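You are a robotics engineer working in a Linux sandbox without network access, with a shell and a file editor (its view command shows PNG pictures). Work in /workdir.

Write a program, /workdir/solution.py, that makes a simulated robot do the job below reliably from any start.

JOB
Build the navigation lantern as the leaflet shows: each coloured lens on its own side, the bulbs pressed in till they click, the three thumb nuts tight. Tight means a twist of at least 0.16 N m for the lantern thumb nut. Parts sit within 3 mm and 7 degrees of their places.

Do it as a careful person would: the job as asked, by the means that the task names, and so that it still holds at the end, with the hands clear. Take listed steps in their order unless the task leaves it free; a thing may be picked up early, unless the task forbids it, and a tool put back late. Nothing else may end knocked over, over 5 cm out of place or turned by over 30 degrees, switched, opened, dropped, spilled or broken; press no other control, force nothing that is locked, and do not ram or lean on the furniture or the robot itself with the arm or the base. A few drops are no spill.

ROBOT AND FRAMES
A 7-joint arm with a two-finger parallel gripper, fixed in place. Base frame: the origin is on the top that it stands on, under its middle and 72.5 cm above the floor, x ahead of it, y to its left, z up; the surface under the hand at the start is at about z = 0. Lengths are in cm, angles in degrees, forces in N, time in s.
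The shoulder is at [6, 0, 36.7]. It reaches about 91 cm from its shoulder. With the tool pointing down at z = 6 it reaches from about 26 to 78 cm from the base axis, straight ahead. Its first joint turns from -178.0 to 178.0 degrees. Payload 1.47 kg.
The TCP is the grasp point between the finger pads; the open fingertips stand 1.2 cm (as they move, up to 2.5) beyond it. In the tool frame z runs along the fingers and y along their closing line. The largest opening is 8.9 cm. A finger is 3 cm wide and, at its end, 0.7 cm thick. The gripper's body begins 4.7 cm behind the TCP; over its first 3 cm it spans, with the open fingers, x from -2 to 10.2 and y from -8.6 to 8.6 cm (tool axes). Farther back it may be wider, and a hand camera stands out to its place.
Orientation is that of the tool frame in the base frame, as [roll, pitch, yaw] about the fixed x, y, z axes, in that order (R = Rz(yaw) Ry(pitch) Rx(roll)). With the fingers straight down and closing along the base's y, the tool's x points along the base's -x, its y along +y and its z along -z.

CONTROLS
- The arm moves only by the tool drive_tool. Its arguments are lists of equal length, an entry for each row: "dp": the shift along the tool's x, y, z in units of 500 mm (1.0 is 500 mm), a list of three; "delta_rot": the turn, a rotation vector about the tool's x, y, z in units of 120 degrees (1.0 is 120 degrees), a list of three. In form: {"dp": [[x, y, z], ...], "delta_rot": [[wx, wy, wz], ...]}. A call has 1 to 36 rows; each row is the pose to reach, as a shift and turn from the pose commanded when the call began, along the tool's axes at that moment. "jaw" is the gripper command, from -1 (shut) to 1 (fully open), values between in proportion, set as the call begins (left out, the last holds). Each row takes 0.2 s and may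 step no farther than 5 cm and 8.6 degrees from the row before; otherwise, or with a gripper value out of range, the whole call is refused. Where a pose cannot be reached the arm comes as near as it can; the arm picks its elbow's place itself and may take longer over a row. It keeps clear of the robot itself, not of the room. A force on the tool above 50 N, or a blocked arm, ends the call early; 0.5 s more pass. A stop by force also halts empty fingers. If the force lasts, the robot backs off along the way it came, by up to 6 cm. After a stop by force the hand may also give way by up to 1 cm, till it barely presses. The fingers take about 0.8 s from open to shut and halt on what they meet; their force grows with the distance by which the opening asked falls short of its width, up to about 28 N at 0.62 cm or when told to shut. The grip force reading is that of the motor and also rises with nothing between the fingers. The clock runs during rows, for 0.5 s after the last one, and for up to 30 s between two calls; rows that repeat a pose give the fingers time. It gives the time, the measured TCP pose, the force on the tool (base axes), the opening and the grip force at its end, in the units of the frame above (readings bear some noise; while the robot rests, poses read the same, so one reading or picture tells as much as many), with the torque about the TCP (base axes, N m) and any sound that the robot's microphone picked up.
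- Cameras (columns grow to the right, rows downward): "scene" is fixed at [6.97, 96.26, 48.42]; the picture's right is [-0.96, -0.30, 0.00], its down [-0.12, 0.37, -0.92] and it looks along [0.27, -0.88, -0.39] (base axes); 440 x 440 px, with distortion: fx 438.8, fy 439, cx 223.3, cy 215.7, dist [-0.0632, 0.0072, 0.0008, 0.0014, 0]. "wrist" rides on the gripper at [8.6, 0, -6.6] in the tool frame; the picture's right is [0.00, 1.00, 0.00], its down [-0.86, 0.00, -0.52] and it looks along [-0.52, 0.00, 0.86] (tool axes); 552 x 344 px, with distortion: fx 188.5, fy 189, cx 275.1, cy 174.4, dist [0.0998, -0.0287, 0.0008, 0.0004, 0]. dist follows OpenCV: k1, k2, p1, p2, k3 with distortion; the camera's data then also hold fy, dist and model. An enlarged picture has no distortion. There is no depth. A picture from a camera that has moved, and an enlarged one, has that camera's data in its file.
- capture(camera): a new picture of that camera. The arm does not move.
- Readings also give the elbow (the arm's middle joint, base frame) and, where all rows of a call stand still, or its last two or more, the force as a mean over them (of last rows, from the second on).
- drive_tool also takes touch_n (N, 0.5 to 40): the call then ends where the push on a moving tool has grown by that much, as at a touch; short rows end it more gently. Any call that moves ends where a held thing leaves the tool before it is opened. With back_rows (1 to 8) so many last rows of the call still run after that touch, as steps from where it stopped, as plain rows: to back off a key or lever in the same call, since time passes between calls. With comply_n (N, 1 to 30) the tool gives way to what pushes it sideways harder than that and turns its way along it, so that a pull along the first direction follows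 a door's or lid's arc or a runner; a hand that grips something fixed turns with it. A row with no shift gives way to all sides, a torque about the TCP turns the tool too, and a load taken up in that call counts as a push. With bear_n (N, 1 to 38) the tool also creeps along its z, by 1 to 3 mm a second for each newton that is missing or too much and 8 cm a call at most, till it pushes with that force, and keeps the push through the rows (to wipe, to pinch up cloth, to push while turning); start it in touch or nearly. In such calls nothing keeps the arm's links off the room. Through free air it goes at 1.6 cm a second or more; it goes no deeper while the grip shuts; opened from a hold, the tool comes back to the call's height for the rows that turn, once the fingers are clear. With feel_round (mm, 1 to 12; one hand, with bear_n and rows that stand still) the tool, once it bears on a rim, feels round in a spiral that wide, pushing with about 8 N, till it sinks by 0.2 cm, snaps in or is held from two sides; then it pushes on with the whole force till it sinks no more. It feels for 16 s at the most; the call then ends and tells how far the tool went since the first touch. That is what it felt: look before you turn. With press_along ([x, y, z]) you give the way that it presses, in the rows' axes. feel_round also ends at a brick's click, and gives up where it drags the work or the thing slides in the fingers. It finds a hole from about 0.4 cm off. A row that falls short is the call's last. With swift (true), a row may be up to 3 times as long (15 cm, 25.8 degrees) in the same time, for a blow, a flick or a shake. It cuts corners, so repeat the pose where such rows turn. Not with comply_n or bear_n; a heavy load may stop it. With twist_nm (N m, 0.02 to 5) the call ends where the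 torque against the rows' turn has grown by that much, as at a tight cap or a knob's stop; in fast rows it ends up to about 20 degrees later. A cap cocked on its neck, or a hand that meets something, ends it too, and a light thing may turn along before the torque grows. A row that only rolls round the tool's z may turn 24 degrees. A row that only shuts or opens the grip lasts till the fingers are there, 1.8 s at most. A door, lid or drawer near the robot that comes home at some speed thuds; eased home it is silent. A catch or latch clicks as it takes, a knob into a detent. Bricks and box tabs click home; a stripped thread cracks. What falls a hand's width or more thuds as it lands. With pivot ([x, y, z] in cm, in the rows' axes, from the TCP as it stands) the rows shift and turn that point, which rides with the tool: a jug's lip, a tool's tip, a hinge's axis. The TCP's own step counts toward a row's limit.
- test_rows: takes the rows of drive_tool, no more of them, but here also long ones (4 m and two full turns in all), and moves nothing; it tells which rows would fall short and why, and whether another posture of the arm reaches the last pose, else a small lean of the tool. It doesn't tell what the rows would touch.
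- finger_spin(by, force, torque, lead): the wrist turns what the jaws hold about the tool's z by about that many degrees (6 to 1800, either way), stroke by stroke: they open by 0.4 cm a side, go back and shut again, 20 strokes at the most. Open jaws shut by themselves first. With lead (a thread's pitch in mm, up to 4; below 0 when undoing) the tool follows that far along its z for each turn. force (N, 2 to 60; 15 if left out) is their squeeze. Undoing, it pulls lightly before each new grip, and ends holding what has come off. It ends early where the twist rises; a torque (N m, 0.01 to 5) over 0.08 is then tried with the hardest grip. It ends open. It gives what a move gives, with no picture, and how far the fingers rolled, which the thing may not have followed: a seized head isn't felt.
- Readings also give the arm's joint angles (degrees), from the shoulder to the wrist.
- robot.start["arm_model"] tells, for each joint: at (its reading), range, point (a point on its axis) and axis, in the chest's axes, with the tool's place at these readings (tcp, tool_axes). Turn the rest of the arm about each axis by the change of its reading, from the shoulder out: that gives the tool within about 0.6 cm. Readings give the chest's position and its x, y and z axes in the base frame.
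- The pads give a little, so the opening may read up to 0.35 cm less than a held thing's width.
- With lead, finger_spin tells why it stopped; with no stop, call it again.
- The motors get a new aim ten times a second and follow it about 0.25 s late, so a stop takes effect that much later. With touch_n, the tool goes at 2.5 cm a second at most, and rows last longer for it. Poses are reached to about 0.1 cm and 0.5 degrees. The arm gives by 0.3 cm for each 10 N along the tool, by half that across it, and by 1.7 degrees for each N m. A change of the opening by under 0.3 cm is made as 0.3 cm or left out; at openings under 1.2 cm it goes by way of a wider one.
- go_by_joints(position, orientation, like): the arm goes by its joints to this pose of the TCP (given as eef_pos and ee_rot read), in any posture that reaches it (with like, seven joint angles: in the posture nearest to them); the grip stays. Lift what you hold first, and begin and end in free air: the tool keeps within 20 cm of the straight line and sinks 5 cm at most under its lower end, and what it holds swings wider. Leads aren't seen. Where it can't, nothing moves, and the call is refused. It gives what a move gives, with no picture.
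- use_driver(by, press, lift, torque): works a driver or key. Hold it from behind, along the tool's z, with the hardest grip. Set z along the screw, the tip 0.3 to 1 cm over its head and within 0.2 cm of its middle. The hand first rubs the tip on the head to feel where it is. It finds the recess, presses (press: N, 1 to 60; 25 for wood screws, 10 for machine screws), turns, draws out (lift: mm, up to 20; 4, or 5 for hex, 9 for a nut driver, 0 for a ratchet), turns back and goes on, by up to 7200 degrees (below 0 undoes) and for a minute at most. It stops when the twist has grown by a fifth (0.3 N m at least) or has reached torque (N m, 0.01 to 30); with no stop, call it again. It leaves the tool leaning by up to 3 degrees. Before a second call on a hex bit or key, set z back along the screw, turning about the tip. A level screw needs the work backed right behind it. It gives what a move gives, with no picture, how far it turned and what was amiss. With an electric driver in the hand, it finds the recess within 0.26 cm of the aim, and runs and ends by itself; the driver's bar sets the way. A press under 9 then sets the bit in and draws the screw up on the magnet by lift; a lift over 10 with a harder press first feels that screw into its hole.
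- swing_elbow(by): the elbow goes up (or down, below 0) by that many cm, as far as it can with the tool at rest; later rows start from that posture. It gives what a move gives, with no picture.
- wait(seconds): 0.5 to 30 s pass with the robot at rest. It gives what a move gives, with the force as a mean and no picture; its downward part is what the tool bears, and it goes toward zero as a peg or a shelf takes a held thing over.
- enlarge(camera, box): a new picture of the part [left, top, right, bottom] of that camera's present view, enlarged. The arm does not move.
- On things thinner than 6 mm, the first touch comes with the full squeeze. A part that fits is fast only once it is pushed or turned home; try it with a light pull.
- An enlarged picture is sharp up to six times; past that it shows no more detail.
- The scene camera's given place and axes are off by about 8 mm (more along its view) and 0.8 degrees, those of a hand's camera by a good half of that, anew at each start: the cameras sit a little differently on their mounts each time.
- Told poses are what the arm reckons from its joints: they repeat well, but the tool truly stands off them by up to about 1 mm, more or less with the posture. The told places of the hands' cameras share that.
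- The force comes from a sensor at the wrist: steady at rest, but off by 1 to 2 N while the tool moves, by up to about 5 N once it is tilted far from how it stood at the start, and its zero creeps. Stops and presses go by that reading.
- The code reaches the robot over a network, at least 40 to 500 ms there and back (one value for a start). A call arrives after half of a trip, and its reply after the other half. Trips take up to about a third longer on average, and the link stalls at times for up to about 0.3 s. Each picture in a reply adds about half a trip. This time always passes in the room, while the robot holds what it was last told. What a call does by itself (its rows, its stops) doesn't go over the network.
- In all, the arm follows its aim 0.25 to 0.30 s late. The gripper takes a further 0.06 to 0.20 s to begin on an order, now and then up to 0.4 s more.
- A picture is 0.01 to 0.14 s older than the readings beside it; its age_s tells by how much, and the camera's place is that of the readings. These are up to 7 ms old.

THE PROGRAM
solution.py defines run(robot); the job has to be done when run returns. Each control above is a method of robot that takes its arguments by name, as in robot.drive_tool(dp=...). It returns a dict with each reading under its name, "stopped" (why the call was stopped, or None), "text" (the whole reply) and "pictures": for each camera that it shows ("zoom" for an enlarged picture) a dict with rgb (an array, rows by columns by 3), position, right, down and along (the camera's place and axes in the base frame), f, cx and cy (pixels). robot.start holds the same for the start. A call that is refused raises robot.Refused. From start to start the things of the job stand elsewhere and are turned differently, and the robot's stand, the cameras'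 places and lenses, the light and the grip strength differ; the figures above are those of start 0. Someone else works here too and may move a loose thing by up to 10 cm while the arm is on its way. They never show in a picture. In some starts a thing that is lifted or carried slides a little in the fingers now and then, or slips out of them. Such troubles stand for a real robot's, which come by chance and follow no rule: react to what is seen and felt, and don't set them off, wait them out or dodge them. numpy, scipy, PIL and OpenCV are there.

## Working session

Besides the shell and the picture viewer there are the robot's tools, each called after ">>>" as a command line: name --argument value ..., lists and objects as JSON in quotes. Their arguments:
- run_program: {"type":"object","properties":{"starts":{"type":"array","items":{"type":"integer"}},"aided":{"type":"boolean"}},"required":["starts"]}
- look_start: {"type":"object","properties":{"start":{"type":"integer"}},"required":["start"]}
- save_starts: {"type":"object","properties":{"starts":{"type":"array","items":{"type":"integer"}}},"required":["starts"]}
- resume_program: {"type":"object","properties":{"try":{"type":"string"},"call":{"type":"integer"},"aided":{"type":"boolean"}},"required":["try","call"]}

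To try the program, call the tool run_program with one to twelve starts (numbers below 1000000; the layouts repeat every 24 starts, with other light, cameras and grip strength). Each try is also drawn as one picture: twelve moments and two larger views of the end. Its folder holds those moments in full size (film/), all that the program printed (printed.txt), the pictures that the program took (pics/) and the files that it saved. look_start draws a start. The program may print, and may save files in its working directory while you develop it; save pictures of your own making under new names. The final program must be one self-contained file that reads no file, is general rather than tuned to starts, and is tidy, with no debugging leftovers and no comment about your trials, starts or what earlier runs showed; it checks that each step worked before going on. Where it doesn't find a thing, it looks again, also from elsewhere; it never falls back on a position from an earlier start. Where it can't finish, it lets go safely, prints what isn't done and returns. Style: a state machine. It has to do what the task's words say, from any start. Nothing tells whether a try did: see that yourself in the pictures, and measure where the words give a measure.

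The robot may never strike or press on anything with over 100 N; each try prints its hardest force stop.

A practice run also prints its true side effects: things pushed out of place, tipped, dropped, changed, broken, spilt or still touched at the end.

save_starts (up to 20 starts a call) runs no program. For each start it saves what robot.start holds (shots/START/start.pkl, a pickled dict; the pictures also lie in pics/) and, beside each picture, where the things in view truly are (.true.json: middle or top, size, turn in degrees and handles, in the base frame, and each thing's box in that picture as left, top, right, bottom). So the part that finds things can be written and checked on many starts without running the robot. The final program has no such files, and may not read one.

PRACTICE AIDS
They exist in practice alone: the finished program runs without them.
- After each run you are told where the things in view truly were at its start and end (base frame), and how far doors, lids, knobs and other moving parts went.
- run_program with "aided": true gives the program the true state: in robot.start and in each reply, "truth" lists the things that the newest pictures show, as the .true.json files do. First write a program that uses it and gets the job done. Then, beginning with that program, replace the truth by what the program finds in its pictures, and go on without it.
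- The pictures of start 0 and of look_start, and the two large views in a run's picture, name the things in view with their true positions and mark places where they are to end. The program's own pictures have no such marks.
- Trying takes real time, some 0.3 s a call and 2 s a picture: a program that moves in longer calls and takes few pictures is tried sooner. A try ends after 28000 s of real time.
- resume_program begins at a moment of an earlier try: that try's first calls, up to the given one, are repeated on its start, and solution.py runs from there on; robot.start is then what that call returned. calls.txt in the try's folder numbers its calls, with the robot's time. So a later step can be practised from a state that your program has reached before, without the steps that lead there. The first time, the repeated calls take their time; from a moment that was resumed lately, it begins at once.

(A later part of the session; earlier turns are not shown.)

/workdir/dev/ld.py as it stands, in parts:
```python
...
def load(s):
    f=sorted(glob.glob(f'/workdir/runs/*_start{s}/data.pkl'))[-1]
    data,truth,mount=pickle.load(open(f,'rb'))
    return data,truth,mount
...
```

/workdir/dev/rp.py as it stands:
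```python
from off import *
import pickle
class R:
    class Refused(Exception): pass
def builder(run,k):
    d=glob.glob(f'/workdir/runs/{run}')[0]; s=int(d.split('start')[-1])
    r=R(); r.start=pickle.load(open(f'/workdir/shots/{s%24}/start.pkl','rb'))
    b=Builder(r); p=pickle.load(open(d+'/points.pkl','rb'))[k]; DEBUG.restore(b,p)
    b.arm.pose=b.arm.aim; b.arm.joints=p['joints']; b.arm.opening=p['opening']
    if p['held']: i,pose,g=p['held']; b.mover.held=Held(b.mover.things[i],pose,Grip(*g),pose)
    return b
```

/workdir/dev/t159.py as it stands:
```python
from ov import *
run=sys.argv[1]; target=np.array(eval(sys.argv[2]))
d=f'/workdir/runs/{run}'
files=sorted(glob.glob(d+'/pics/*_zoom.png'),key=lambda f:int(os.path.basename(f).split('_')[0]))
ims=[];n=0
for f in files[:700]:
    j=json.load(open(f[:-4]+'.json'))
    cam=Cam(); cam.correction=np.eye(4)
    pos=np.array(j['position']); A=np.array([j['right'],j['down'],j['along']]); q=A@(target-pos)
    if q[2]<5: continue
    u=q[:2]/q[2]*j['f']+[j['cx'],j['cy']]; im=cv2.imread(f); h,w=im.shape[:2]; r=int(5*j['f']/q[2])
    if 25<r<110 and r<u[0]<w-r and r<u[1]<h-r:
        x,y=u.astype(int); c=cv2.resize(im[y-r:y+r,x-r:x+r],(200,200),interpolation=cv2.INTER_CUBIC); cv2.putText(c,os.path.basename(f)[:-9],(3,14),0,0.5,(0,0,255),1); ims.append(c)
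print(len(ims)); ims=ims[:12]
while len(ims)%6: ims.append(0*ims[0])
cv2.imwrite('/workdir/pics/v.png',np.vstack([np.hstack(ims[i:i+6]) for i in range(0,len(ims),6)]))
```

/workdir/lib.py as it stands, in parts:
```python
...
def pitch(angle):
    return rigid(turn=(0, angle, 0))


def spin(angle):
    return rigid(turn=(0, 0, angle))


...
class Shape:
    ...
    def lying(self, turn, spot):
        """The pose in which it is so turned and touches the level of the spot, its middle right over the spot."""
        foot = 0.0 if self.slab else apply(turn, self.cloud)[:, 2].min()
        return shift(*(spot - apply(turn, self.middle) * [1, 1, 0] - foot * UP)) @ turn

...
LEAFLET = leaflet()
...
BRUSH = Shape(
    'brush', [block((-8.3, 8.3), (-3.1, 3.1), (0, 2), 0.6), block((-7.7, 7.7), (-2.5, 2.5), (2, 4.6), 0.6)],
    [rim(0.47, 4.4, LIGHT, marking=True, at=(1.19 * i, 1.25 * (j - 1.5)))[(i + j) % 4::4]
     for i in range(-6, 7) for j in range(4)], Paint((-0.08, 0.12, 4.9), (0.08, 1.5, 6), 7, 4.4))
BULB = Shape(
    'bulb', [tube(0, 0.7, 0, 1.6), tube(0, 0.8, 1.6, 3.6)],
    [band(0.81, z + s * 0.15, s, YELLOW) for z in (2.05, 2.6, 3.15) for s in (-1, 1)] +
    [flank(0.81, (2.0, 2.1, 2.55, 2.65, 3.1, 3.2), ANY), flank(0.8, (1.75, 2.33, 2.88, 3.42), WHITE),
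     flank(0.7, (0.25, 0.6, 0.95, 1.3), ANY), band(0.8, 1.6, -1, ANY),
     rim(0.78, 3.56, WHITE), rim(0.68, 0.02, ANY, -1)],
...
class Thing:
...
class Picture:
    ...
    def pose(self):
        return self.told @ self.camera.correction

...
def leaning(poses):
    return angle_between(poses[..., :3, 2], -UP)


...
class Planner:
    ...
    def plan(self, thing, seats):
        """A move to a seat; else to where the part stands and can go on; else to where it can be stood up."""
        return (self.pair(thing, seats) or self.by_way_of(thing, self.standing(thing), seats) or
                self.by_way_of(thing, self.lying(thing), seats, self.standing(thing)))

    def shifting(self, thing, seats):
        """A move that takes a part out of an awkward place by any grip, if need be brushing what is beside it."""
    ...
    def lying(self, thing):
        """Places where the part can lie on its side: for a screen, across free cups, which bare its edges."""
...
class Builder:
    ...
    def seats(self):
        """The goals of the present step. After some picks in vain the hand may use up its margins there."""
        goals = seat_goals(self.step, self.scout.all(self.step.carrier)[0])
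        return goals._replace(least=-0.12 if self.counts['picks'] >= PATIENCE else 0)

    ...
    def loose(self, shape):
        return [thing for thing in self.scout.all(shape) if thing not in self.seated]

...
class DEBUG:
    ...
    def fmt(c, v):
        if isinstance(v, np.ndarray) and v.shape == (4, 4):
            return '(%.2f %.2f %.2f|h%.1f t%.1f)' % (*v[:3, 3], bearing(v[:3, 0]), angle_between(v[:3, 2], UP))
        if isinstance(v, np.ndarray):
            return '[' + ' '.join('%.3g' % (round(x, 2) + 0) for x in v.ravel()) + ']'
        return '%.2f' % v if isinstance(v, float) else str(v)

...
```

View /workdir/pics/v.png

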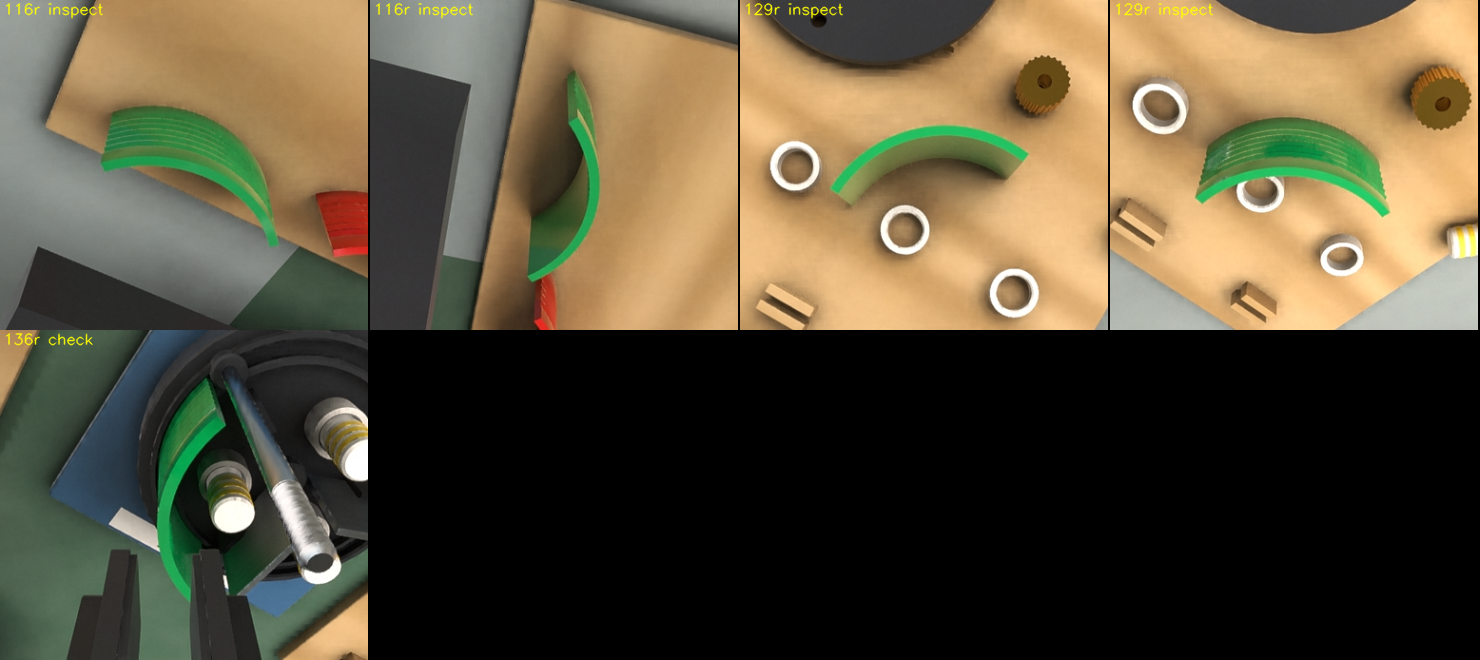

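>>> run_program --starts '[177,178,179,180,181,182,183,184,185,188,189,191]' --aided false

```text
start 177: the program ran to its end; ended at 1670 s after 1018 calls; force stops 0; side effects: none; picture: runs/051_start177/film.png
truly, at the start (base frame, cm): lantern base middle [38.8, 14.7, 7.5], turned -5.0 degrees; red port lens middle [21.6, 32.5, 3.2], turned -85.0 degrees; light screen middle [20.5, -0.5, 3.1], turned -90.0 degrees; white stern lens middle [27.6, 33.6, 3.2], turned -85.0 degrees; light screen middle [20.5, -8.5, 3.1], turned -90.0 degrees; green starboard lens middle [20.4, 45.9, 3.2], turned -85.0 degrees; light screen middle [20.5, -16.5, 3.1], turned -90.0 degrees; middle deck middle [38.3, -3.2, 2.6], turned -90.0 degrees; round anchor lens middle [41.8, 36.7, 3.2], turned 158.0 degrees; lantern top middle [34.4, 51.3, 2.9], turned 142.0 degrees; lantern bulb middle [29.4, -0.8, 1.7], turned -57.0 degrees; lantern bulb middle [33.3, -19.4, 1.7], turned 19.0 degrees; lantern bulb middle [39.1, -20.0, 1.7], turned -30.0 degrees; lantern bulb middle [26.5, -17.5, 2.7], turned -90.0 degrees; lantern thumb nut middle [34.6, -13.7, 1.7], turned 95.0 degrees; lantern thumb nut middle [44.2, -13.0, 1.7], turned 45.0 degrees
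truly, at the end (base frame, cm): lantern base middle [38.8, 14.7, 7.5], turned -5.0 degrees; white stern lens middle [39.2, 18.8, 5.6], turned -5.0 degrees; green starboard lens middle [34.9, 12.3, 5.6], turned 120.0 degrees; middle deck middle [38.8, 14.7, 8.8], turned -5.0 degrees; round anchor lens middle [38.9, 14.8, 10.6], turned 157.0 degrees; lantern top middle [38.9, 14.7, 14.1], turned -6.0 degrees; lantern thumb nut middle [34.0, 17.2, 14.1], turned -16.0 degrees; lantern thumb nut middle [44.0, 16.3, 14.1], turned 113.0 degrees; lantern thumb nut middle [38.4, 9.3, 14.1], turned 53.0 degrees; leaflet middle [59.1, 14.6, 13.3], turned -90.0 degrees; lens board middle [32.0, 40.5, 0.8], turned -85.0 degrees; bulb board middle [31.6, -9.0, 1.1], turned -90.0 degrees
The lantern is built and its three nuts are tight.

start 178: the program ran to its end; ended at 1747 s after 795 calls; force stops 0; side effects: none; picture: runs/051_start178/film.png
truly, at the start (base frame, cm): lantern base middle [28.7, -32.8, 7.5], turned -90.0 degrees; red port lens middle [20.5, -17.0, 3.2], turned -90.0 degrees; light screen middle [20.5, -50.5, 3.1], turned -90.0 degrees; white stern lens middle [25.8, -11.6, 3.2], turned 83.0 degrees; light screen middle [20.5, -58.5, 3.1], turned -90.0 degrees; green starboard lens middle [20.5, -3.5, 3.2], turned -90.0 degrees; light screen middle [20.5, -66.5, 3.1], turned -90.0 degrees; middle deck middle [38.3, -53.2, 2.6], turned -90.0 degrees; round anchor lens middle [33.5, -18.4, 3.2], turned -79.0 degrees; lantern top middle [44.5, -0.6, 2.3], turned 14.0 degrees; lantern bulb middle [32.7, -69.6, 1.7], turned 69.0 degrees; lantern bulb middle [36.1, -67.2, 1.7], turned -65.0 degrees; lantern bulb middle [26.5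, -61.5, 2.7], turned -90.0 degrees; lantern bulb middle [29.9, -75.5, 0.8], turned -113.0 degrees; lantern thumb nut middle [32.5, -64.5, 1.7], turned -90.0 degrees; lantern thumb nut middle [23.8, -46.2, 1.7], turned 38.0 degrees
truly, at the end (base frame, cm): lantern base middle [28.7, -32.8, 7.5], turned -90.0 degrees; red port lens middle [26.1, -36.7, 5.6], turned 146.0 degrees; white stern lens middle [32.8, -32.9, 5.6], turned -91.0 degrees; light screen middle [29.7, -35.3, 5.6], turned 112.0 degrees; green starboard lens middle [26.1, -29.1, 5.6], turned 34.0 degrees; light screen middle [29.7, -30.3, 5.6], turned -113.0 degrees; middle deck middle [28.6, -32.8, 8.8], turned -90.0 degrees; round anchor lens middle [28.6, -32.7, 10.6], turned -84.0 degrees; lantern top middle [28.5, -32.8, 14.1], turned -90.0 degrees; lantern thumb nut middle [30.7, -37.8, 14.1], turned -105.0 degrees; lantern thumb nut middle [23.3, -32.8, 14.1], turned -106.0 degrees; lantern thumb nut middle [30.7, -27.8, 14.1], turned -169.0 degrees; leaflet middle [59.5, -36.5, 13.3], turned -92.0 degrees; bulb board middle [31.5, -59.0, 1.1], turned -90.0 degrees; lens board middle [31.5, -10.0, 0.8], turned -90.0 degrees
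The lantern is built and its three nuts are tight.

start 179: the program ran to its end; ended at 1636 s after 800 calls; force stops 0; side effects: none; picture: runs/051_start179/film.png
truly, at the start (base frame, cm): lantern base middle [29.2, -35.3, 7.5], turned -92.0 degrees; red port lens middle [20.5, -15.7, 3.2], turned -90.0 degrees; light screen middle [20.5, -50.5, 3.1], turned -90.0 degrees; white stern lens middle [36.0, -16.0, 3.2], turned 106.0 degrees; light screen middle [20.5, -58.5, 3.1], turned -90.0 degrees; green starboard lens middle [20.6, -2.2, 3.2], turned -90.0 degrees; light screen middle [20.5, -66.5, 3.1], turned -90.0 degrees; middle deck middle [38.3, -53.2, 2.6], turned -90.0 degrees; round anchor lens middle [44.1, -23.0, 2.8], turned 120.0 degrees; lantern top middle [36.4, 3.3, 2.8], turned -30.0 degrees; lantern bulb middle [56.0, -65.4, 0.8], turned 0.0 degrees; lantern bulb middle [26.5, -55.5, 2.7], turned -90.0 degrees; lantern bulb middle [26.5, -61.5, 2.7], turned -90.0 degrees; lantern bulb middle [29.1, -69.0, 1.7], turned -154.0 degrees; lantern thumb nut middle [32.5, -64.5, 1.7], turned -90.0 degrees; lantern thumb nut middle [36.9, -65.0, 1.7], turned 99.0 degrees
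truly, at the end (base frame, cm): lantern base middle [29.2, -35.3, 7.5], turned -92.0 degrees; red port lens middle [26.5, -39.0, 5.7], turned 144.0 degrees; white stern lens middle [33.3, -35.4, 5.7], turned -92.0 degrees; middle deck middle [29.1, -35.4, 8.9], turned -92.0 degrees; round anchor lens middle [44.1, -23.0, 2.8], turned 120.0 degrees; lantern top middle [36.4, 3.3, 2.8], turned -30.0 degrees; lantern bulb middle [53.5, -58.2, 0.8], turned -179.0 degrees; lantern thumb nut middle [32.5, -64.5, 1.7], turned -90.0 degrees; lantern thumb nut middle [36.9, -65.0, 1.7], turned 99.0 degrees; lantern thumb nut middle [41.0, -72.9, 0.9], turned 11.0 degrees; leaflet middle [59.7, -34.6, 13.3], turned -91.0 degrees; teak scrubbing brush middle [59.5, -71.5, 2.0], turned -97.0 degrees; bulb board middle [31.5, -59.0, 1.1], turned -90.0 degrees
Giving up: no way to grasp the bulb. Not done: bulb, round anchor lens, lantern top, thumb nut, thumb nut, thumb nut, tightening the nuts.

start 180: the program ran to its end; ended at 1544 s after 749 calls; force stops 0; side effects: none; picture: runs/051_start180/film.png
truly, at the start (base frame, cm): lantern base middle [29.5, -24.5, 7.5], turned -90.0 degrees; red port lens middle [20.5, -7.0, 3.2], turned -90.0 degrees; light screen middle [20.5, -40.5, 3.1], turned -90.0 degrees; white stern lens middle [26.6, -6.5, 3.2], turned -90.0 degrees; light screen middle [20.5, -48.5, 3.1], turned -90.0 degrees; green starboard lens middle [20.5, 6.5, 3.2], turned -90.0 degrees; light screen middle [20.5, -56.5, 3.1], turned -90.0 degrees; middle deck middle [38.3, -43.2, 2.6], turned -90.0 degrees; round anchor lens middle [38.4, -11.2, 3.2], turned 146.0 degrees; lantern top middle [41.6, 13.8, 2.5], turned -55.0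 degrees; lantern bulb middle [26.5, -39.5, 2.7], turned -90.0 degrees; lantern bulb middle [26.5, -45.5, 2.7], turned -90.0 degrees; lantern bulb middle [36.7, -60.2, 1.7], turned 34.0 degrees; lantern bulb middle [29.8, -52.8, 1.7], turned -59.0 degrees; lantern thumb nut middle [34.3, -53.7, 1.7], turned -30.0 degrees; lantern thumb nut middle [45.7, -62.8, 1.1], turned 3.0 degrees
truly, at the end (base frame, cm): lantern base middle [29.5, -24.5, 7.5], turned -90.0 degrees; red port lens middle [27.0, -28.3, 5.6], turned 146.0 degrees; green starboard lens middle [27.0, -20.7, 5.6], turned 33.0 degrees; middle deck middle [29.5, -24.5, 8.8], turned -90.0 degrees; round anchor lens middle [29.5, -24.5, 10.7], turned 117.0 degrees; lantern top middle [29.4, -24.5, 14.2], turned -90.0 degrees; lantern thumb nut middle [24.1, -24.5, 14.1], turned 137.0 degrees; lantern thumb nut middle [31.6, -19.5, 14.2], turned -170.0 degrees; lantern thumb nut middle [31.6, -29.5, 14.2], turned 111.0 degrees; bulb board middle [31.4, -49.0, 1.1], turned -90.0 degrees; lens board middle [31.5, 0.0, 0.8], turned -90.0 degrees; leaflet middle [59.8, -21.8, 13.3], turned -91.0 degrees
The lantern is built and its three nuts are tight.

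start 181: the program ran to its end; ended at 1952 s after 1019 calls; force stops 0; side effects: none; picture: runs/051_start181/film.png
truly, at the start (base frame, cm): lantern base middle [29.5, -14.5, 7.5], turned -90.0 degrees; red port lens middle [19.9, 3.2, 3.2], turned -91.0 degrees; light screen middle [20.5, -30.5, 3.1], turned -90.0 degrees; white stern lens middle [29.1, 13.3, 3.2], turned 52.0 degrees; light screen middle [20.5, -38.5, 3.1], turned -90.0 degrees; green starboard lens middle [20.2, 16.7, 3.2], turned -91.0 degrees; light screen middle [20.5, -46.5, 3.1], turned -90.0 degrees; middle deck middle [38.3, -33.2, 2.6], turned -90.0 degrees; round anchor lens middle [40.9, -0.9, 3.2], turned -16.0 degrees; lantern top middle [44.8, 20.8, 2.2], turned -55.0 degrees; lantern bulb middle [24.3, -24.3, 0.8], turned 50.0 degrees; lantern bulb middle [26.5, -35.5, 2.7], turned -90.0 degrees; lantern bulb middle [29.6, -31.2, 1.7], turned -4.0 degrees; lantern bulb middle [31.8, -50.6, 1.7], turned 10.0 degrees; lantern thumb nut middle [37.7, -45.2, 1.7], turned 89.0 degrees; lantern thumb nut middle [40.2, -50.8, 1.7], turned 39.0 degrees
truly, at the end (base frame, cm): lantern base middle [29.5, -14.5, 7.5], turned -90.0 degrees; red port lens middle [27.1, -18.3, 5.6], turned 147.0 degrees; white stern lens middle [33.7, -14.5, 5.6], turned -90.0 degrees; light screen middle [30.6, -17.1, 5.6], turned 113.0 degrees; middle deck middle [29.5, -14.5, 8.8], turned -90.0 degrees; round anchor lens middle [29.6, -14.6, 10.6], turned 34.0 degrees; lantern top middle [29.6, -14.5, 14.1], turned -90.0 degrees; lantern thumb nut middle [24.1, -14.5, 14.1], turned -100.0 degrees; lantern thumb nut middle [31.6, -9.5, 14.1], turned -42.0 degrees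; lantern thumb nut middle [31.6, -19.5, 14.1], turned 82.0 degrees; leaflet middle [58.8, -17.6, 13.3], turned -88.0 degrees; bulb board middle [31.3, -39.0, 1.1], turned -90.0 degrees; lens board middle [31.1, 10.0, 0.8], turned -91.0 degrees
The lantern is built and its three nuts are tight.

start 182: the program ran to its end; ended at 1793 s after 888 calls; force stops 0; side effects: none; picture: runs/051_start182/film.png
truly, at the start (base frame, cm): lantern base middle [29.5, -24.5, 7.5], turned -90.0 degrees; red port lens middle [20.3, -7.7, 3.2], turned -87.0 degrees; light screen middle [20.5, -40.5, 3.1], turned -90.0 degrees; white stern lens middle [25.1, 8.5, 3.2], turned -101.0 degrees; light screen middle [20.5, -48.5, 3.1], turned -90.0 degrees; green starboard lens middle [19.7, 5.8, 3.2], turned -87.0 degrees; light screen middle [20.5, -56.5, 3.1], turned -90.0 degrees; middle deck middle [38.3, -43.2, 2.6], turned -90.0 degrees; round anchor lens middle [37.7, -9.8, 3.2], turned 142.0 degrees; lantern top middle [38.0, 6.9, 2.9], turned 63.0 degrees; lantern bulb middle [26.5, -39.5, 2.7], turned -90.0 degrees; lantern bulb middle [33.5, -63.0, 0.8], turned -98.0 degrees; lantern bulb middle [32.3, -68.4, 0.8], turned -118.0 degrees; lantern bulb middle [28.7, -63.1, 1.3], turned -56.0 degrees; lantern thumb nut middle [41.2, -61.1, 1.7], turned 78.0 degrees; lantern thumb nut middle [46.4, -58.1, 0.9], turned 81.0 degrees
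truly, at the end (base frame, cm): lantern base middle [29.5, -24.5, 7.5], turned -90.0 degrees; red port lens middle [27.0, -28.3, 5.6], turned 147.0 degrees; white stern lens middle [33.6, -24.5, 5.6], turned -89.0 degrees; green starboard lens middle [26.9, -20.7, 5.6], turned 35.0 degrees; middle deck middle [29.5, -24.4, 8.8], turned -90.0 degrees; round anchor lens middle [29.6, -24.4, 10.6], turned 123.0 degrees; lantern top middle [29.5, -24.5, 14.1], turned -90.0 degrees; lantern thumb nut middle [31.6, -29.5, 14.1], turned -31.0 degrees; lantern thumb nut middle [31.6, -19.5, 14.1], turned 89.0 degrees; lantern thumb nut middle [24.1, -24.5, 14.1], turned 150.0 degrees; bulb board middle [31.3, -49.0, 1.1], turned -90.0 degrees; leaflet middle [59.1, -24.7, 13.3], turned -88.0 degrees; lens board middle [31.0, -0.2, 0.8], turned -87.0 degrees
The lantern is built and its three nuts are tight.

start 183: the program ran to its end; ended at 1531 s after 755 calls; force stops 0; side effects: none; picture: runs/051_start183/film.png
truly, at the start (base frame, cm): lantern base middle [34.8, -4.9, 7.5], turned 88.0 degrees; red port lens middle [18.9, 14.6, 3.2], turned -94.0 degrees; light screen middle [20.5, -20.5, 3.1], turned -90.0 degrees; white stern lens middle [25.0, 14.7, 3.2], turned -94.0 degrees; light screen middle [20.5, -28.5, 3.1], turned -90.0 degrees; green starboard lens middle [19.9, 28.1, 3.2], turned -94.0 degrees; light screen middle [20.5, -36.5, 3.1], turned -90.0 degrees; middle deck middle [38.3, -23.2, 2.6], turned -90.0 degrees; round anchor lens middle [39.7, 9.2, 3.2], turned -178.0 degrees; lantern top middle [35.4, 30.4, 2.9], turned -108.0 degrees; lantern bulb middle [25.7, -17.0, 1.7], turned -27.0 degrees; lantern bulb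 middle [26.5, -25.5, 2.7], turned -90.0 degrees; lantern bulb middle [49.7, -36.2, 0.8], turned 132.0 degrees; lantern bulb middle [30.0, -39.2, 1.7], turned 34.0 degrees; lantern thumb nut middle [36.2, -32.5, 1.7], turned -162.0 degrees; lantern thumb nut middle [39.3, -41.3, 1.7], turned -28.0 degrees
truly, at the end (base frame, cm): lantern base middle [34.8, -4.9, 7.5], turned 87.0 degrees; red port lens middle [37.6, -1.3, 5.6], turned -36.0 degrees; white stern lens middle [30.7, -4.7, 5.6], turned 88.0 degrees; middle deck middle [34.7, -4.9, 8.8], turned 87.0 degrees; round anchor lens middle [34.6, -4.8, 10.6], turned 166.0 degrees; lantern top middle [34.8, -5.0, 14.2], turned 87.0 degrees; lantern thumb nut middle [40.2, -5.2, 14.1], turned 60.0 degrees; lantern thumb nut middle [32.9, 0.2, 14.2], turned -162.0 degrees; lantern thumb nut middle [32.5, -9.8, 14.2], turned 170.0 degrees; leaflet middle [57.9, -5.1, 13.3], turned -89.0 degrees; bulb board middle [31.4, -29.0, 1.1], turned -90.0 degrees; lens board middle [30.4, 20.8, 0.8], turned -94.0 degrees
The lantern is built and its three nuts are tight.

start 184: the program ran to its end; ended at 1607 s after 846 calls; force stops 0; side effects: none; picture: runs/051_start184/film.png
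truly, at the start (base frame, cm): lantern base middle [29.5, -14.5, 7.5], turned -90.0 degrees; red port lens middle [19.4, 6.2, 3.2], turned -93.0 degrees; light screen middle [20.5, -30.5, 3.1], turned -90.0 degrees; white stern lens middle [31.7, 1.8, 3.2], turned -165.0 degrees; light screen middle [20.5, -38.5, 3.1], turned -90.0 degrees; green starboard lens middle [18.5, 16.7, 3.2], turned -89.0 degrees; light screen middle [20.5, -46.5, 3.1], turned -90.0 degrees; middle deck middle [38.3, -33.2, 2.6], turned -90.0 degrees; round anchor lens middle [41.6, -1.3, 3.2], turned 113.0 degrees; lantern top middle [37.1, 15.6, 2.9], turned -6.0 degrees; lantern bulb middle [26.5, -29.5, 2.7], turned -90.0 degrees; lantern bulb middle [28.7, -25.2, 1.4], turned 54.0 degrees; lantern bulb middle [32.7, -51.8, 1.7], turned 6.0 degrees; lantern bulb middle [31.2, -48.2, 1.7], turned -26.0 degrees; lantern thumb nut middle [35.6, -43.7, 1.7], turned -133.0 degrees; lantern thumb nut middle [38.5, -51.4, 1.7], turned -95.0 degrees
truly, at the end (base frame, cm): lantern base middle [29.5, -14.5, 7.5], turned -90.0 degrees; red port lens middle [27.0, -18.3, 5.7], turned 147.0 degrees; white stern lens middle [33.7, -14.5, 5.6], turned -90.0 degrees; middle deck middle [29.4, -14.4, 8.8], turned -90.0 degrees; round anchor lens middle [29.5, -14.4, 10.6], turned 76.0 degrees; lantern top middle [29.4, -14.4, 14.1], turned -90.0 degrees; lantern thumb nut middle [24.1, -14.5, 14.1], turned 139.0 degrees; lantern thumb nut middle [31.6, -9.5, 14.1], turned 94.0 degrees; lantern thumb nut middle [31.5, -19.5, 14.1], turned -27.0 degrees; lens board middle [29.7, 10.5, 0.8], turned -89.0 degrees; bulb board middle [31.5, -39.0, 1.1], turned -90.0 degrees; leaflet middle [58.3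, -18.5, 13.3], turned -86.0 degrees
The lantern is built and its three nuts are tight.

start 185: the program ran to its end; ended at 2214 s after 1161 calls; force stops 0; side effects: none; picture: runs/051_start185/film.png
truly, at the start (base frame, cm): lantern base middle [29.5, 45.5, 7.5], turned -90.0 degrees; red port lens middle [19.8, 62.2, 3.2], turned -86.0 degrees; light screen middle [20.5, 29.5, 3.1], turned -90.0 degrees; white stern lens middle [34.6, 63.8, 3.2], turned 179.0 degrees; light screen middle [20.5, 21.5, 3.1], turned -90.0 degrees; green starboard lens middle [18.9, 75.7, 3.2], turned -86.0 degrees; light screen middle [20.5, 13.5, 3.1], turned -90.0 degrees; middle deck middle [38.3, 26.8, 2.6], turned -90.0 degrees; round anchor lens middle [43.4, 56.1, 2.8], turned -106.0 degrees; lantern top middle [30.7, 78.4, 2.7], turned 164.0 degrees; lantern bulb middle [26.5, 30.5, 2.7], turned -90.0 degrees; lantern bulb middle [40.2, 11.0, 1.7], turned -166.0 degrees; lantern bulb middle [45.3, 10.6, 1.7], turned 94.0 degrees; lantern bulb middle [31.4, 3.5, 0.8], turned 121.0 degrees; lantern thumb nut middle [35.4, 16.2, 1.7], turned -177.0 degrees; lantern thumb nut middle [42.6, 16.7, 1.7], turned 55.0 degrees
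truly, at the end (base frame, cm): lantern base middle [29.4, 45.5, 7.5], turned -90.0 degrees; red port lens middle [26.9, 41.7, 5.6], turned 147.0 degrees; white stern lens middle [33.6, 45.5, 5.6], turned -90.0 degrees; green starboard lens middle [26.9, 49.3, 5.6], turned 34.0 degrees; middle deck middle [29.4, 45.5, 8.8], turned -90.0 degrees; round anchor lens middle [29.3, 45.6, 10.6], turned 35.0 degrees; lantern top middle [29.3, 45.6, 14.1], turned -90.0 degrees; lantern thumb nut middle [31.5, 40.5, 14.1], turned 47.0 degrees; lantern thumb nut middle [24.0, 45.5, 14.1], turned -65.0 degrees; lantern thumb nut middle [31.5, 50.5, 14.1], turned -174.0 degrees; leaflet middle [58.3, 50.4, 13.3], turned -91.0 degrees; lens board middle [30.4, 69.9, 0.8], turned -86.0 degrees; bulb board middle [31.5, 21.0, 1.1], turned -90.0 degrees
The lantern is built and its three nuts are tight.

start 188: the program ran to its end; ended at 1858 s after 961 calls; force stops 0; side effects: none; picture: runs/051_start188/film.png
truly, at the start (base frame, cm): lantern base middle [25.4, -28.3, 7.5], turned -94.0 degrees; red port lens middle [15.5, -12.0, 3.2], turned -90.0 degrees; light screen middle [15.5, -45.5, 3.1], turned -90.0 degrees; white stern lens middle [32.8, -6.6, 3.2], turned -164.0 degrees; light screen middle [15.5, -53.5, 3.1], turned -90.0 degrees; green starboard lens middle [15.5, 1.5, 3.2], turned -90.0 degrees; light screen middle [15.5, -61.5, 3.1], turned -90.0 degrees; middle deck middle [31.0, -46.6, 2.6], turned 83.0 degrees; round anchor lens middle [21.6, -11.5, 3.2], turned -31.0 degrees; lantern top middle [31.6, 6.3, 2.9], turned 178.0 degrees; lantern bulb middle [21.5, -44.5, 2.7], turned -90.0 degrees; lantern bulb middle [45.7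, -56.7, 0.8], turned 50.0 degrees; lantern bulb middle [33.0, -57.2, 1.7], turned -2.0 degrees; lantern bulb middle [23.9, -71.5, 0.8], turned 3.0 degrees; lantern thumb nut middle [35.8, -63.8, 1.7], turned -175.0 degrees; lantern thumb nut middle [31.2, -61.8, 1.7], turned -3.0 degrees
truly, at the end (base frame, cm): lantern base middle [25.4, -28.3, 7.5], turned -95.0 degrees; red port lens middle [22.5, -31.8, 5.6], turned 142.0 degrees; white stern lens middle [29.5, -28.6, 5.6], turned -96.0 degrees; light screen middle [26.3, -30.9, 5.6], turned 107.0 degrees; middle deck middle [25.4, -28.3, 8.8], turned -95.0 degrees; round anchor lens middle [25.5, -28.4, 10.6], turned 78.0 degrees; lantern top middle [25.4, -28.4, 14.1], turned -95.0 degrees; lantern thumb nut middle [27.8, -23.5, 14.1], turned 38.0 degrees; lantern thumb nut middle [20.0, -27.8, 14.1], turned 146.0 degrees; lantern thumb nut middle [27.0, -33.4, 14.1], turned 69.0 degrees; lens board middle [26.5, -5.0, 0.8], turned -90.0 degrees; bulb board middle [26.5, -54.0, 1.1], turned -90.0 degrees; leaflet middle [53.5, -21.1, 13.3], turned -87.0 degrees
The lantern is built and its three nuts are tight.

start 189: the program ran to its end; ended at 1673 s after 786 calls; force stops 0; side effects: none; picture: runs/051_start189/film.png
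truly, at the start (base frame, cm): lantern base middle [31.5, -14.9, 7.5], turned -87.0 degrees; red port lens middle [18.8, 6.6, 3.2], turned -97.0 degrees; light screen middle [20.5, -30.5, 3.1], turned -90.0 degrees; white stern lens middle [26.0, 21.5, 3.2], turned -75.0 degrees; light screen middle [20.5, -38.5, 3.1], turned -90.0 degrees; green starboard lens middle [20.4, 20.0, 3.2], turned -97.0 degrees; light screen middle [20.5, -46.5, 3.1], turned -90.0 degrees; middle deck middle [38.3, -33.2, 2.6], turned -90.0 degrees; round anchor lens middle [31.7, 6.0, 3.2], turned -18.0 degrees; lantern top middle [45.5, 17.1, 2.2], turned -18.0 degrees; lantern bulb middle [24.0, -27.3, 1.7], turned -2.0 degrees; lantern bulb middle [29.0, -37.1, 1.7], turned 57.0 degrees; lantern bulb middle [26.5, -41.5, 2.7], turned -90.0 degrees; lantern bulb middle [30.5, -46.2, 1.7], turned -15.0 degrees; lantern thumb nut middle [43.7, -49.1, 1.7], turned 47.0 degrees; lantern thumb nut middle [35.4, -47.1, 1.7], turned -70.0 degrees
truly, at the end (base frame, cm): lantern base middle [31.4, -14.9, 7.5], turned -87.0 degrees; red port lens middle [29.2, -18.9, 5.6], turned 149.0 degrees; white stern lens middle [35.6, -14.9, 5.6], turned -88.0 degrees; middle deck middle [31.3, -14.9, 8.8], turned -87.0 degrees; round anchor lens middle [31.3, -14.9, 10.6], turned -78.0 degrees; lantern top middle [31.4, -15.0, 14.1], turned -87.0 degrees; lantern thumb nut middle [33.3, -9.8, 14.1], turned -106.0 degrees; lantern thumb nut middle [26.1, -15.2, 14.1], turned 90.0 degrees; lantern thumb nut middle [33.8, -19.8, 14.1], turned 92.0 degrees; leaflet middle [58.2, -19.7, 13.3], turned -92.0 degrees; lens board middle [30.6, 12.3, 0.8], turned -97.0 degrees; bulb board middle [31.5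, -39.0, 1.1], turned -90.0 degrees
The lantern is built and its three nuts are tight.

start 191: the program ran to its end; ended at 1777 s after 826 calls; force stops 0; side effects: none; picture: runs/051_start191/film.png
truly, at the start (base frame, cm): lantern base middle [29.7, -35.2, 7.5], turned -94.0 degrees; red port lens middle [19.1, -13.9, 3.2], turned -96.0 degrees; light screen middle [20.5, -50.5, 3.1], turned -90.0 degrees; white stern lens middle [25.2, -14.0, 3.2], turned -96.0 degrees; light screen middle [20.5, -58.5, 3.1], turned -90.0 degrees; green starboard lens middle [20.4, -0.5, 3.2], turned -96.0 degrees; light screen middle [20.5, -66.5, 3.1], turned -90.0 degrees; middle deck middle [38.3, -53.2, 2.6], turned -90.0 degrees; round anchor lens middle [42.6, -22.1, 2.9], turned -170.0 degrees; lantern top middle [44.3, 3.5, 2.4], turned 28.0 degrees; lantern bulb middle [26.5, -49.5, 2.7], turned -90.0 degrees; lantern bulb middle [29.5, -48.6, 1.7], turned -97.0 degrees; lantern bulb middle [26.5, -61.5, 2.7], turned -90.0 degrees; lantern bulb middle [31.0, -73.6, 1.2], turned -57.0 degrees; lantern thumb nut middle [34.2, -66.0, 1.7], turned -114.0 degrees; lantern thumb nut middle [39.6, -66.8, 1.7], turned -135.0 degrees
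truly, at the end (base frame, cm): lantern base middle [29.7, -35.2, 7.5], turned -94.0 degrees; red port lens middle [26.9, -38.8, 5.6], turned 142.0 degrees; white stern lens middle [33.8, -35.5, 5.6], turned -94.0 degrees; green starboard lens middle [27.4, -31.2, 5.6], turned 30.0 degrees; middle deck middle [29.7, -35.1, 8.8], turned -94.0 degrees; round anchor lens middle [29.7, -35.2, 10.6], turned 123.0 degrees; lantern top middle [29.6, -35.1, 14.1], turned -95.0 degrees; lantern thumb nut middle [24.3, -34.8, 14.1], turned 69.0 degrees; lantern thumb nut middle [31.3, -40.3, 14.1], turned 26.0 degrees; lantern thumb nut middle [32.1, -30.3, 14.1], turned 34.0 degrees; lens board middle [30.8, -8.0, 0.8], turned -96.0 degrees; leaflet middle [60.4, -40.2, 13.3], turned -90.0 degrees; bulb board middle [31.4, -59.0, 1.1], turned -90.0 degrees
The lantern is built and its three nuts are tight.
```

```bash
cd /workdir && cat > dev/t179.py <<'E'
from rp import *
DEBUG.quiet=True
pts=pickle.load(open('/workdir/runs/050_start155/points.pkl','rb'))
k=next(i for i,p in enumerate(pts) if len(p['seated'])==10)
def setup(x,y,h):
    b=builder('050_start155',k)
    for t in b.loose(BULB): b.mover.things.remove(t)
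    t=Thing(BULB,BULB.lying(spin(h)@pitch(90),np.array([x,y,0.0]))); b.mover.things.append(t); b.thing=t
    return b,t
if __name__=='__main__':
  for x,y,h in eval(sys.argv[1]):
    b,t=setup(x,y,h); P=b.planner; g=b.seats(); t0=time.time()
    m=P.plan(t,g); how='plan'
    if not m: m=P.shifting(t,g); how='shift'
    print(x,y,h,how,m and (round(m.grip.width,2),round(float(m.grip.play),2),round(float(leaning(t.pose@m.grasp)),1)),round(time.time()-t0),flush=True)
  print([(t.shape.name,DEBUG.fmt(t.pose)) for t in b.mover.things if t.shape in (LEAFLET,BRUSH)])
E
cd dev && timeout 500 python3 t179.py "[(53.5,-58.2,1),(53.5,-58.2,181),(53.5,-58.2,91),(53.5,-58.2,271)]"; tail -n 150 ../runs/051_start179/calls.txt | awk '{printf "%s ", substr($4,1,2)}' | cut -c1-450
```

```text
53.5 -58.2 1 shift (np.float64(2.03), 0.51, 40.0) 34
53.5 -58.2 181 shift (np.float64(2.03), 0.51, 40.0) 35
53.5 -58.2 91 shift None 34
53.5 -58.2 271 shift None 33
[('leaflet', '(49.79 -34.56 -0.07|h-0.6 t0.0)'), ('brush', '(59.25 -71.10 -0.02|h82.5 t0.0)')]
en wa dr dr dr en en en en en dr en go en wa dr dr en go en wa dr dr go en en en en en en en en dr en dr go en wa dr go en dr go en wa dr dr go en en en en en en en en en dr en dr go en wa dr dr en dr go en wa dr dr dr en en en en en dr en go en wa dr dr en dr go en wa dr dr go en en en en en en en dr en dr go en wa dr go en dr go en wa dr dr go en en en en en en en en en dr en go en wa dr dr en dr go en wa dr dr dr en en en en en dr en go en dr 
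```

View /workdir/runs/051_start179/film.png

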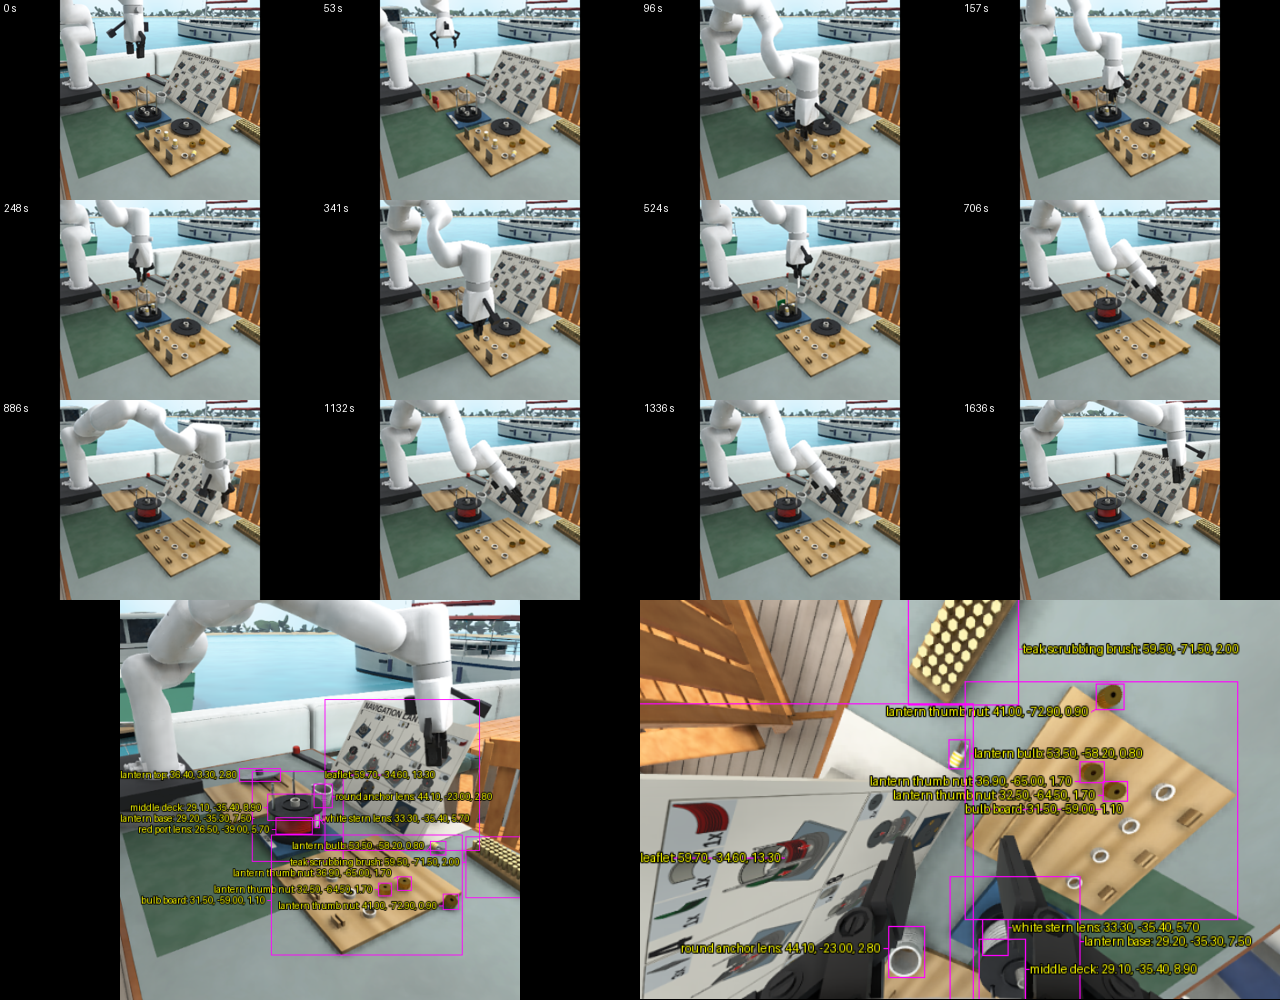

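```bash
cd /workdir/dev && sed -e 's/r=int(5\*j/r=int(6.5*j/; s/25<r<110/25<r<400/; s/r<u\[0\]<w-r and r<u\[1\]<h-r/0.2*r<u[0]<w-0.2*r and 0.2*r<u[1]<h-0.2*r/; s/x,y=u.astype(int); c=cv2.resize(im\[y-r:y+r,x-r:x+r\]/x,y=u.astype(int)+r; im=cv2.copyMakeBorder(im,r,r,r,r,0); c=cv2.resize(im[y-r:y+r,x-r:x+r]/' t159.py > t179p.py && python3 t179p.py 051_start179 "[54.8,-62,0.8]"; grep -c . ../runs/051_start179/calls.txt
```

```text
88
789
```

View /workdir/pics/v.png

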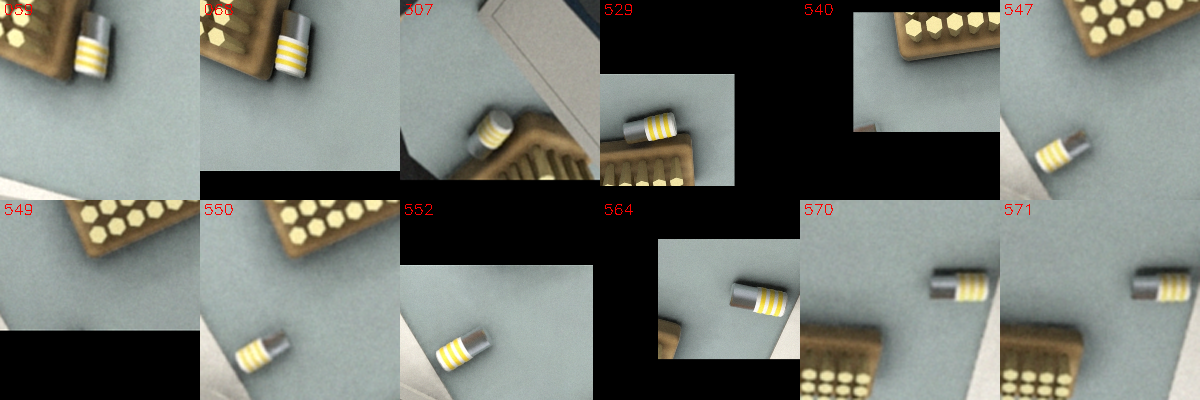

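```bash
cd /workdir && cmp solution.py final_v2.py && echo same && wc -l solution.py && python3 -m py_compile solution.py && echo compiles && grep -nE "DEBUG|truth|open\(|pickle|imwrite|imread|np\.load|np\.save|\.json|TODO|start [0-9]+|trial|earlier run" solution.py | head -20; echo ---; grep -n "^import\|^from" solution.py; echo ---; grep -n "print(" solution.py; echo ---; sed -n 1,40p solution.py; ls -d */ | head -30
```

```text
same
2058 solution.py
compiles
---
9:import contextlib
10:import itertools
11:import math
12:from collections import Counter, namedtuple
13:from enum import Enum
15:import cv2
16:import numpy as np
17:from numpy.linalg import inv, norm
18:from scipy.ndimage import gaussian_filter1d
19:from scipy.spatial import cKDTree
20:from scipy.spatial.transform import Rotation
---
1787:            print('The lantern is built and its three nuts are tight.')
1790:            print(f'Giving up: {reason}. Not done: {", ".join(left)}.')
---
"""Builds the navigation lantern as its leaflet shows.

The wrist camera is calibrated on the lantern's base, and every thing is found by fitting the edges of its known
shape to pictures. A state machine then takes the leaflet's steps in order: find a part, plan a grasp (setting the
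part down to grasp it anew where need be), pick it, check it in the fingers, seat it by touch and check it again.

Lengths are in cm and angles in degrees. A pose is a 4 x 4 matrix.
"""
import contextlib
import itertools
import math
from collections import Counter, namedtuple
from enum import Enum

import cv2
import numpy as np
from numpy.linalg import inv, norm
from scipy.ndimage import gaussian_filter1d
from scipy.spatial import cKDTree
from scipy.spatial.transform import Rotation


class Setback(Exception):
    """A step did not work and may be tried again."""


class Stuck(Exception):
    """The job cannot be finished."""


# ---------------------------------------------------------------------------------------------------------- poses

def rigid(position=(0, 0, 0), turn=(0, 0, 0)):
    """The pose of a position and a rotation vector."""
    pose = np.eye(4)
    pose[:3, :3] = cv2.Rodrigues(np.radians(np.array(turn, float)))[0]
    pose[:3, 3] = position
    return pose


__pycache__/
dev/
pics/
runs/
shots/
src/
src_042/
src_v1/
start0/
```

```bash
cd /workdir && ls -t tries 2>/dev/null | head -20; ls -td */*051* 2>/dev/null | head -20
```

```text
runs/051_start185
runs/051_start188
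runs/051_start181
runs/051_start182
runs/051_start177
runs/051_start189
runs/051_start184
runs/051_start178
runs/051_start191
runs/051_start180
runs/051_start183
runs/051_start179
```

```bash
cd /workdir && for d in runs/051_start*; do echo "$d: $(tail -n 2 $d/printed.txt | tr '\n' ' ')"; done; ls runs/051_start177
```

```text
runs/051_start177: The lantern is built and its three nuts are tight. 
runs/051_start178: The lantern is built and its three nuts are tight. 
runs/051_start179: Giving up: no way to grasp the bulb. Not done: bulb, round anchor lens, lantern top, thumb nut, thumb nut, thumb nut, tightening the nuts. 
runs/051_start180: The lantern is built and its three nuts are tight. 
runs/051_start181: The lantern is built and its three nuts are tight. 
runs/051_start182: The lantern is built and its three nuts are tight. 
runs/051_start183: The lantern is built and its three nuts are tight. 
runs/051_start184: The lantern is built and its three nuts are tight. 
runs/051_start185: The lantern is built and its three nuts are tight. 
runs/051_start188: The lantern is built and its three nuts are tight. 
runs/051_start189: The lantern is built and its three nuts are tight. 
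runs/051_start191: The lantern is built and its three nuts are tight. 
calls.txt
film
film.png
pics
printed.txt
solution.py
```

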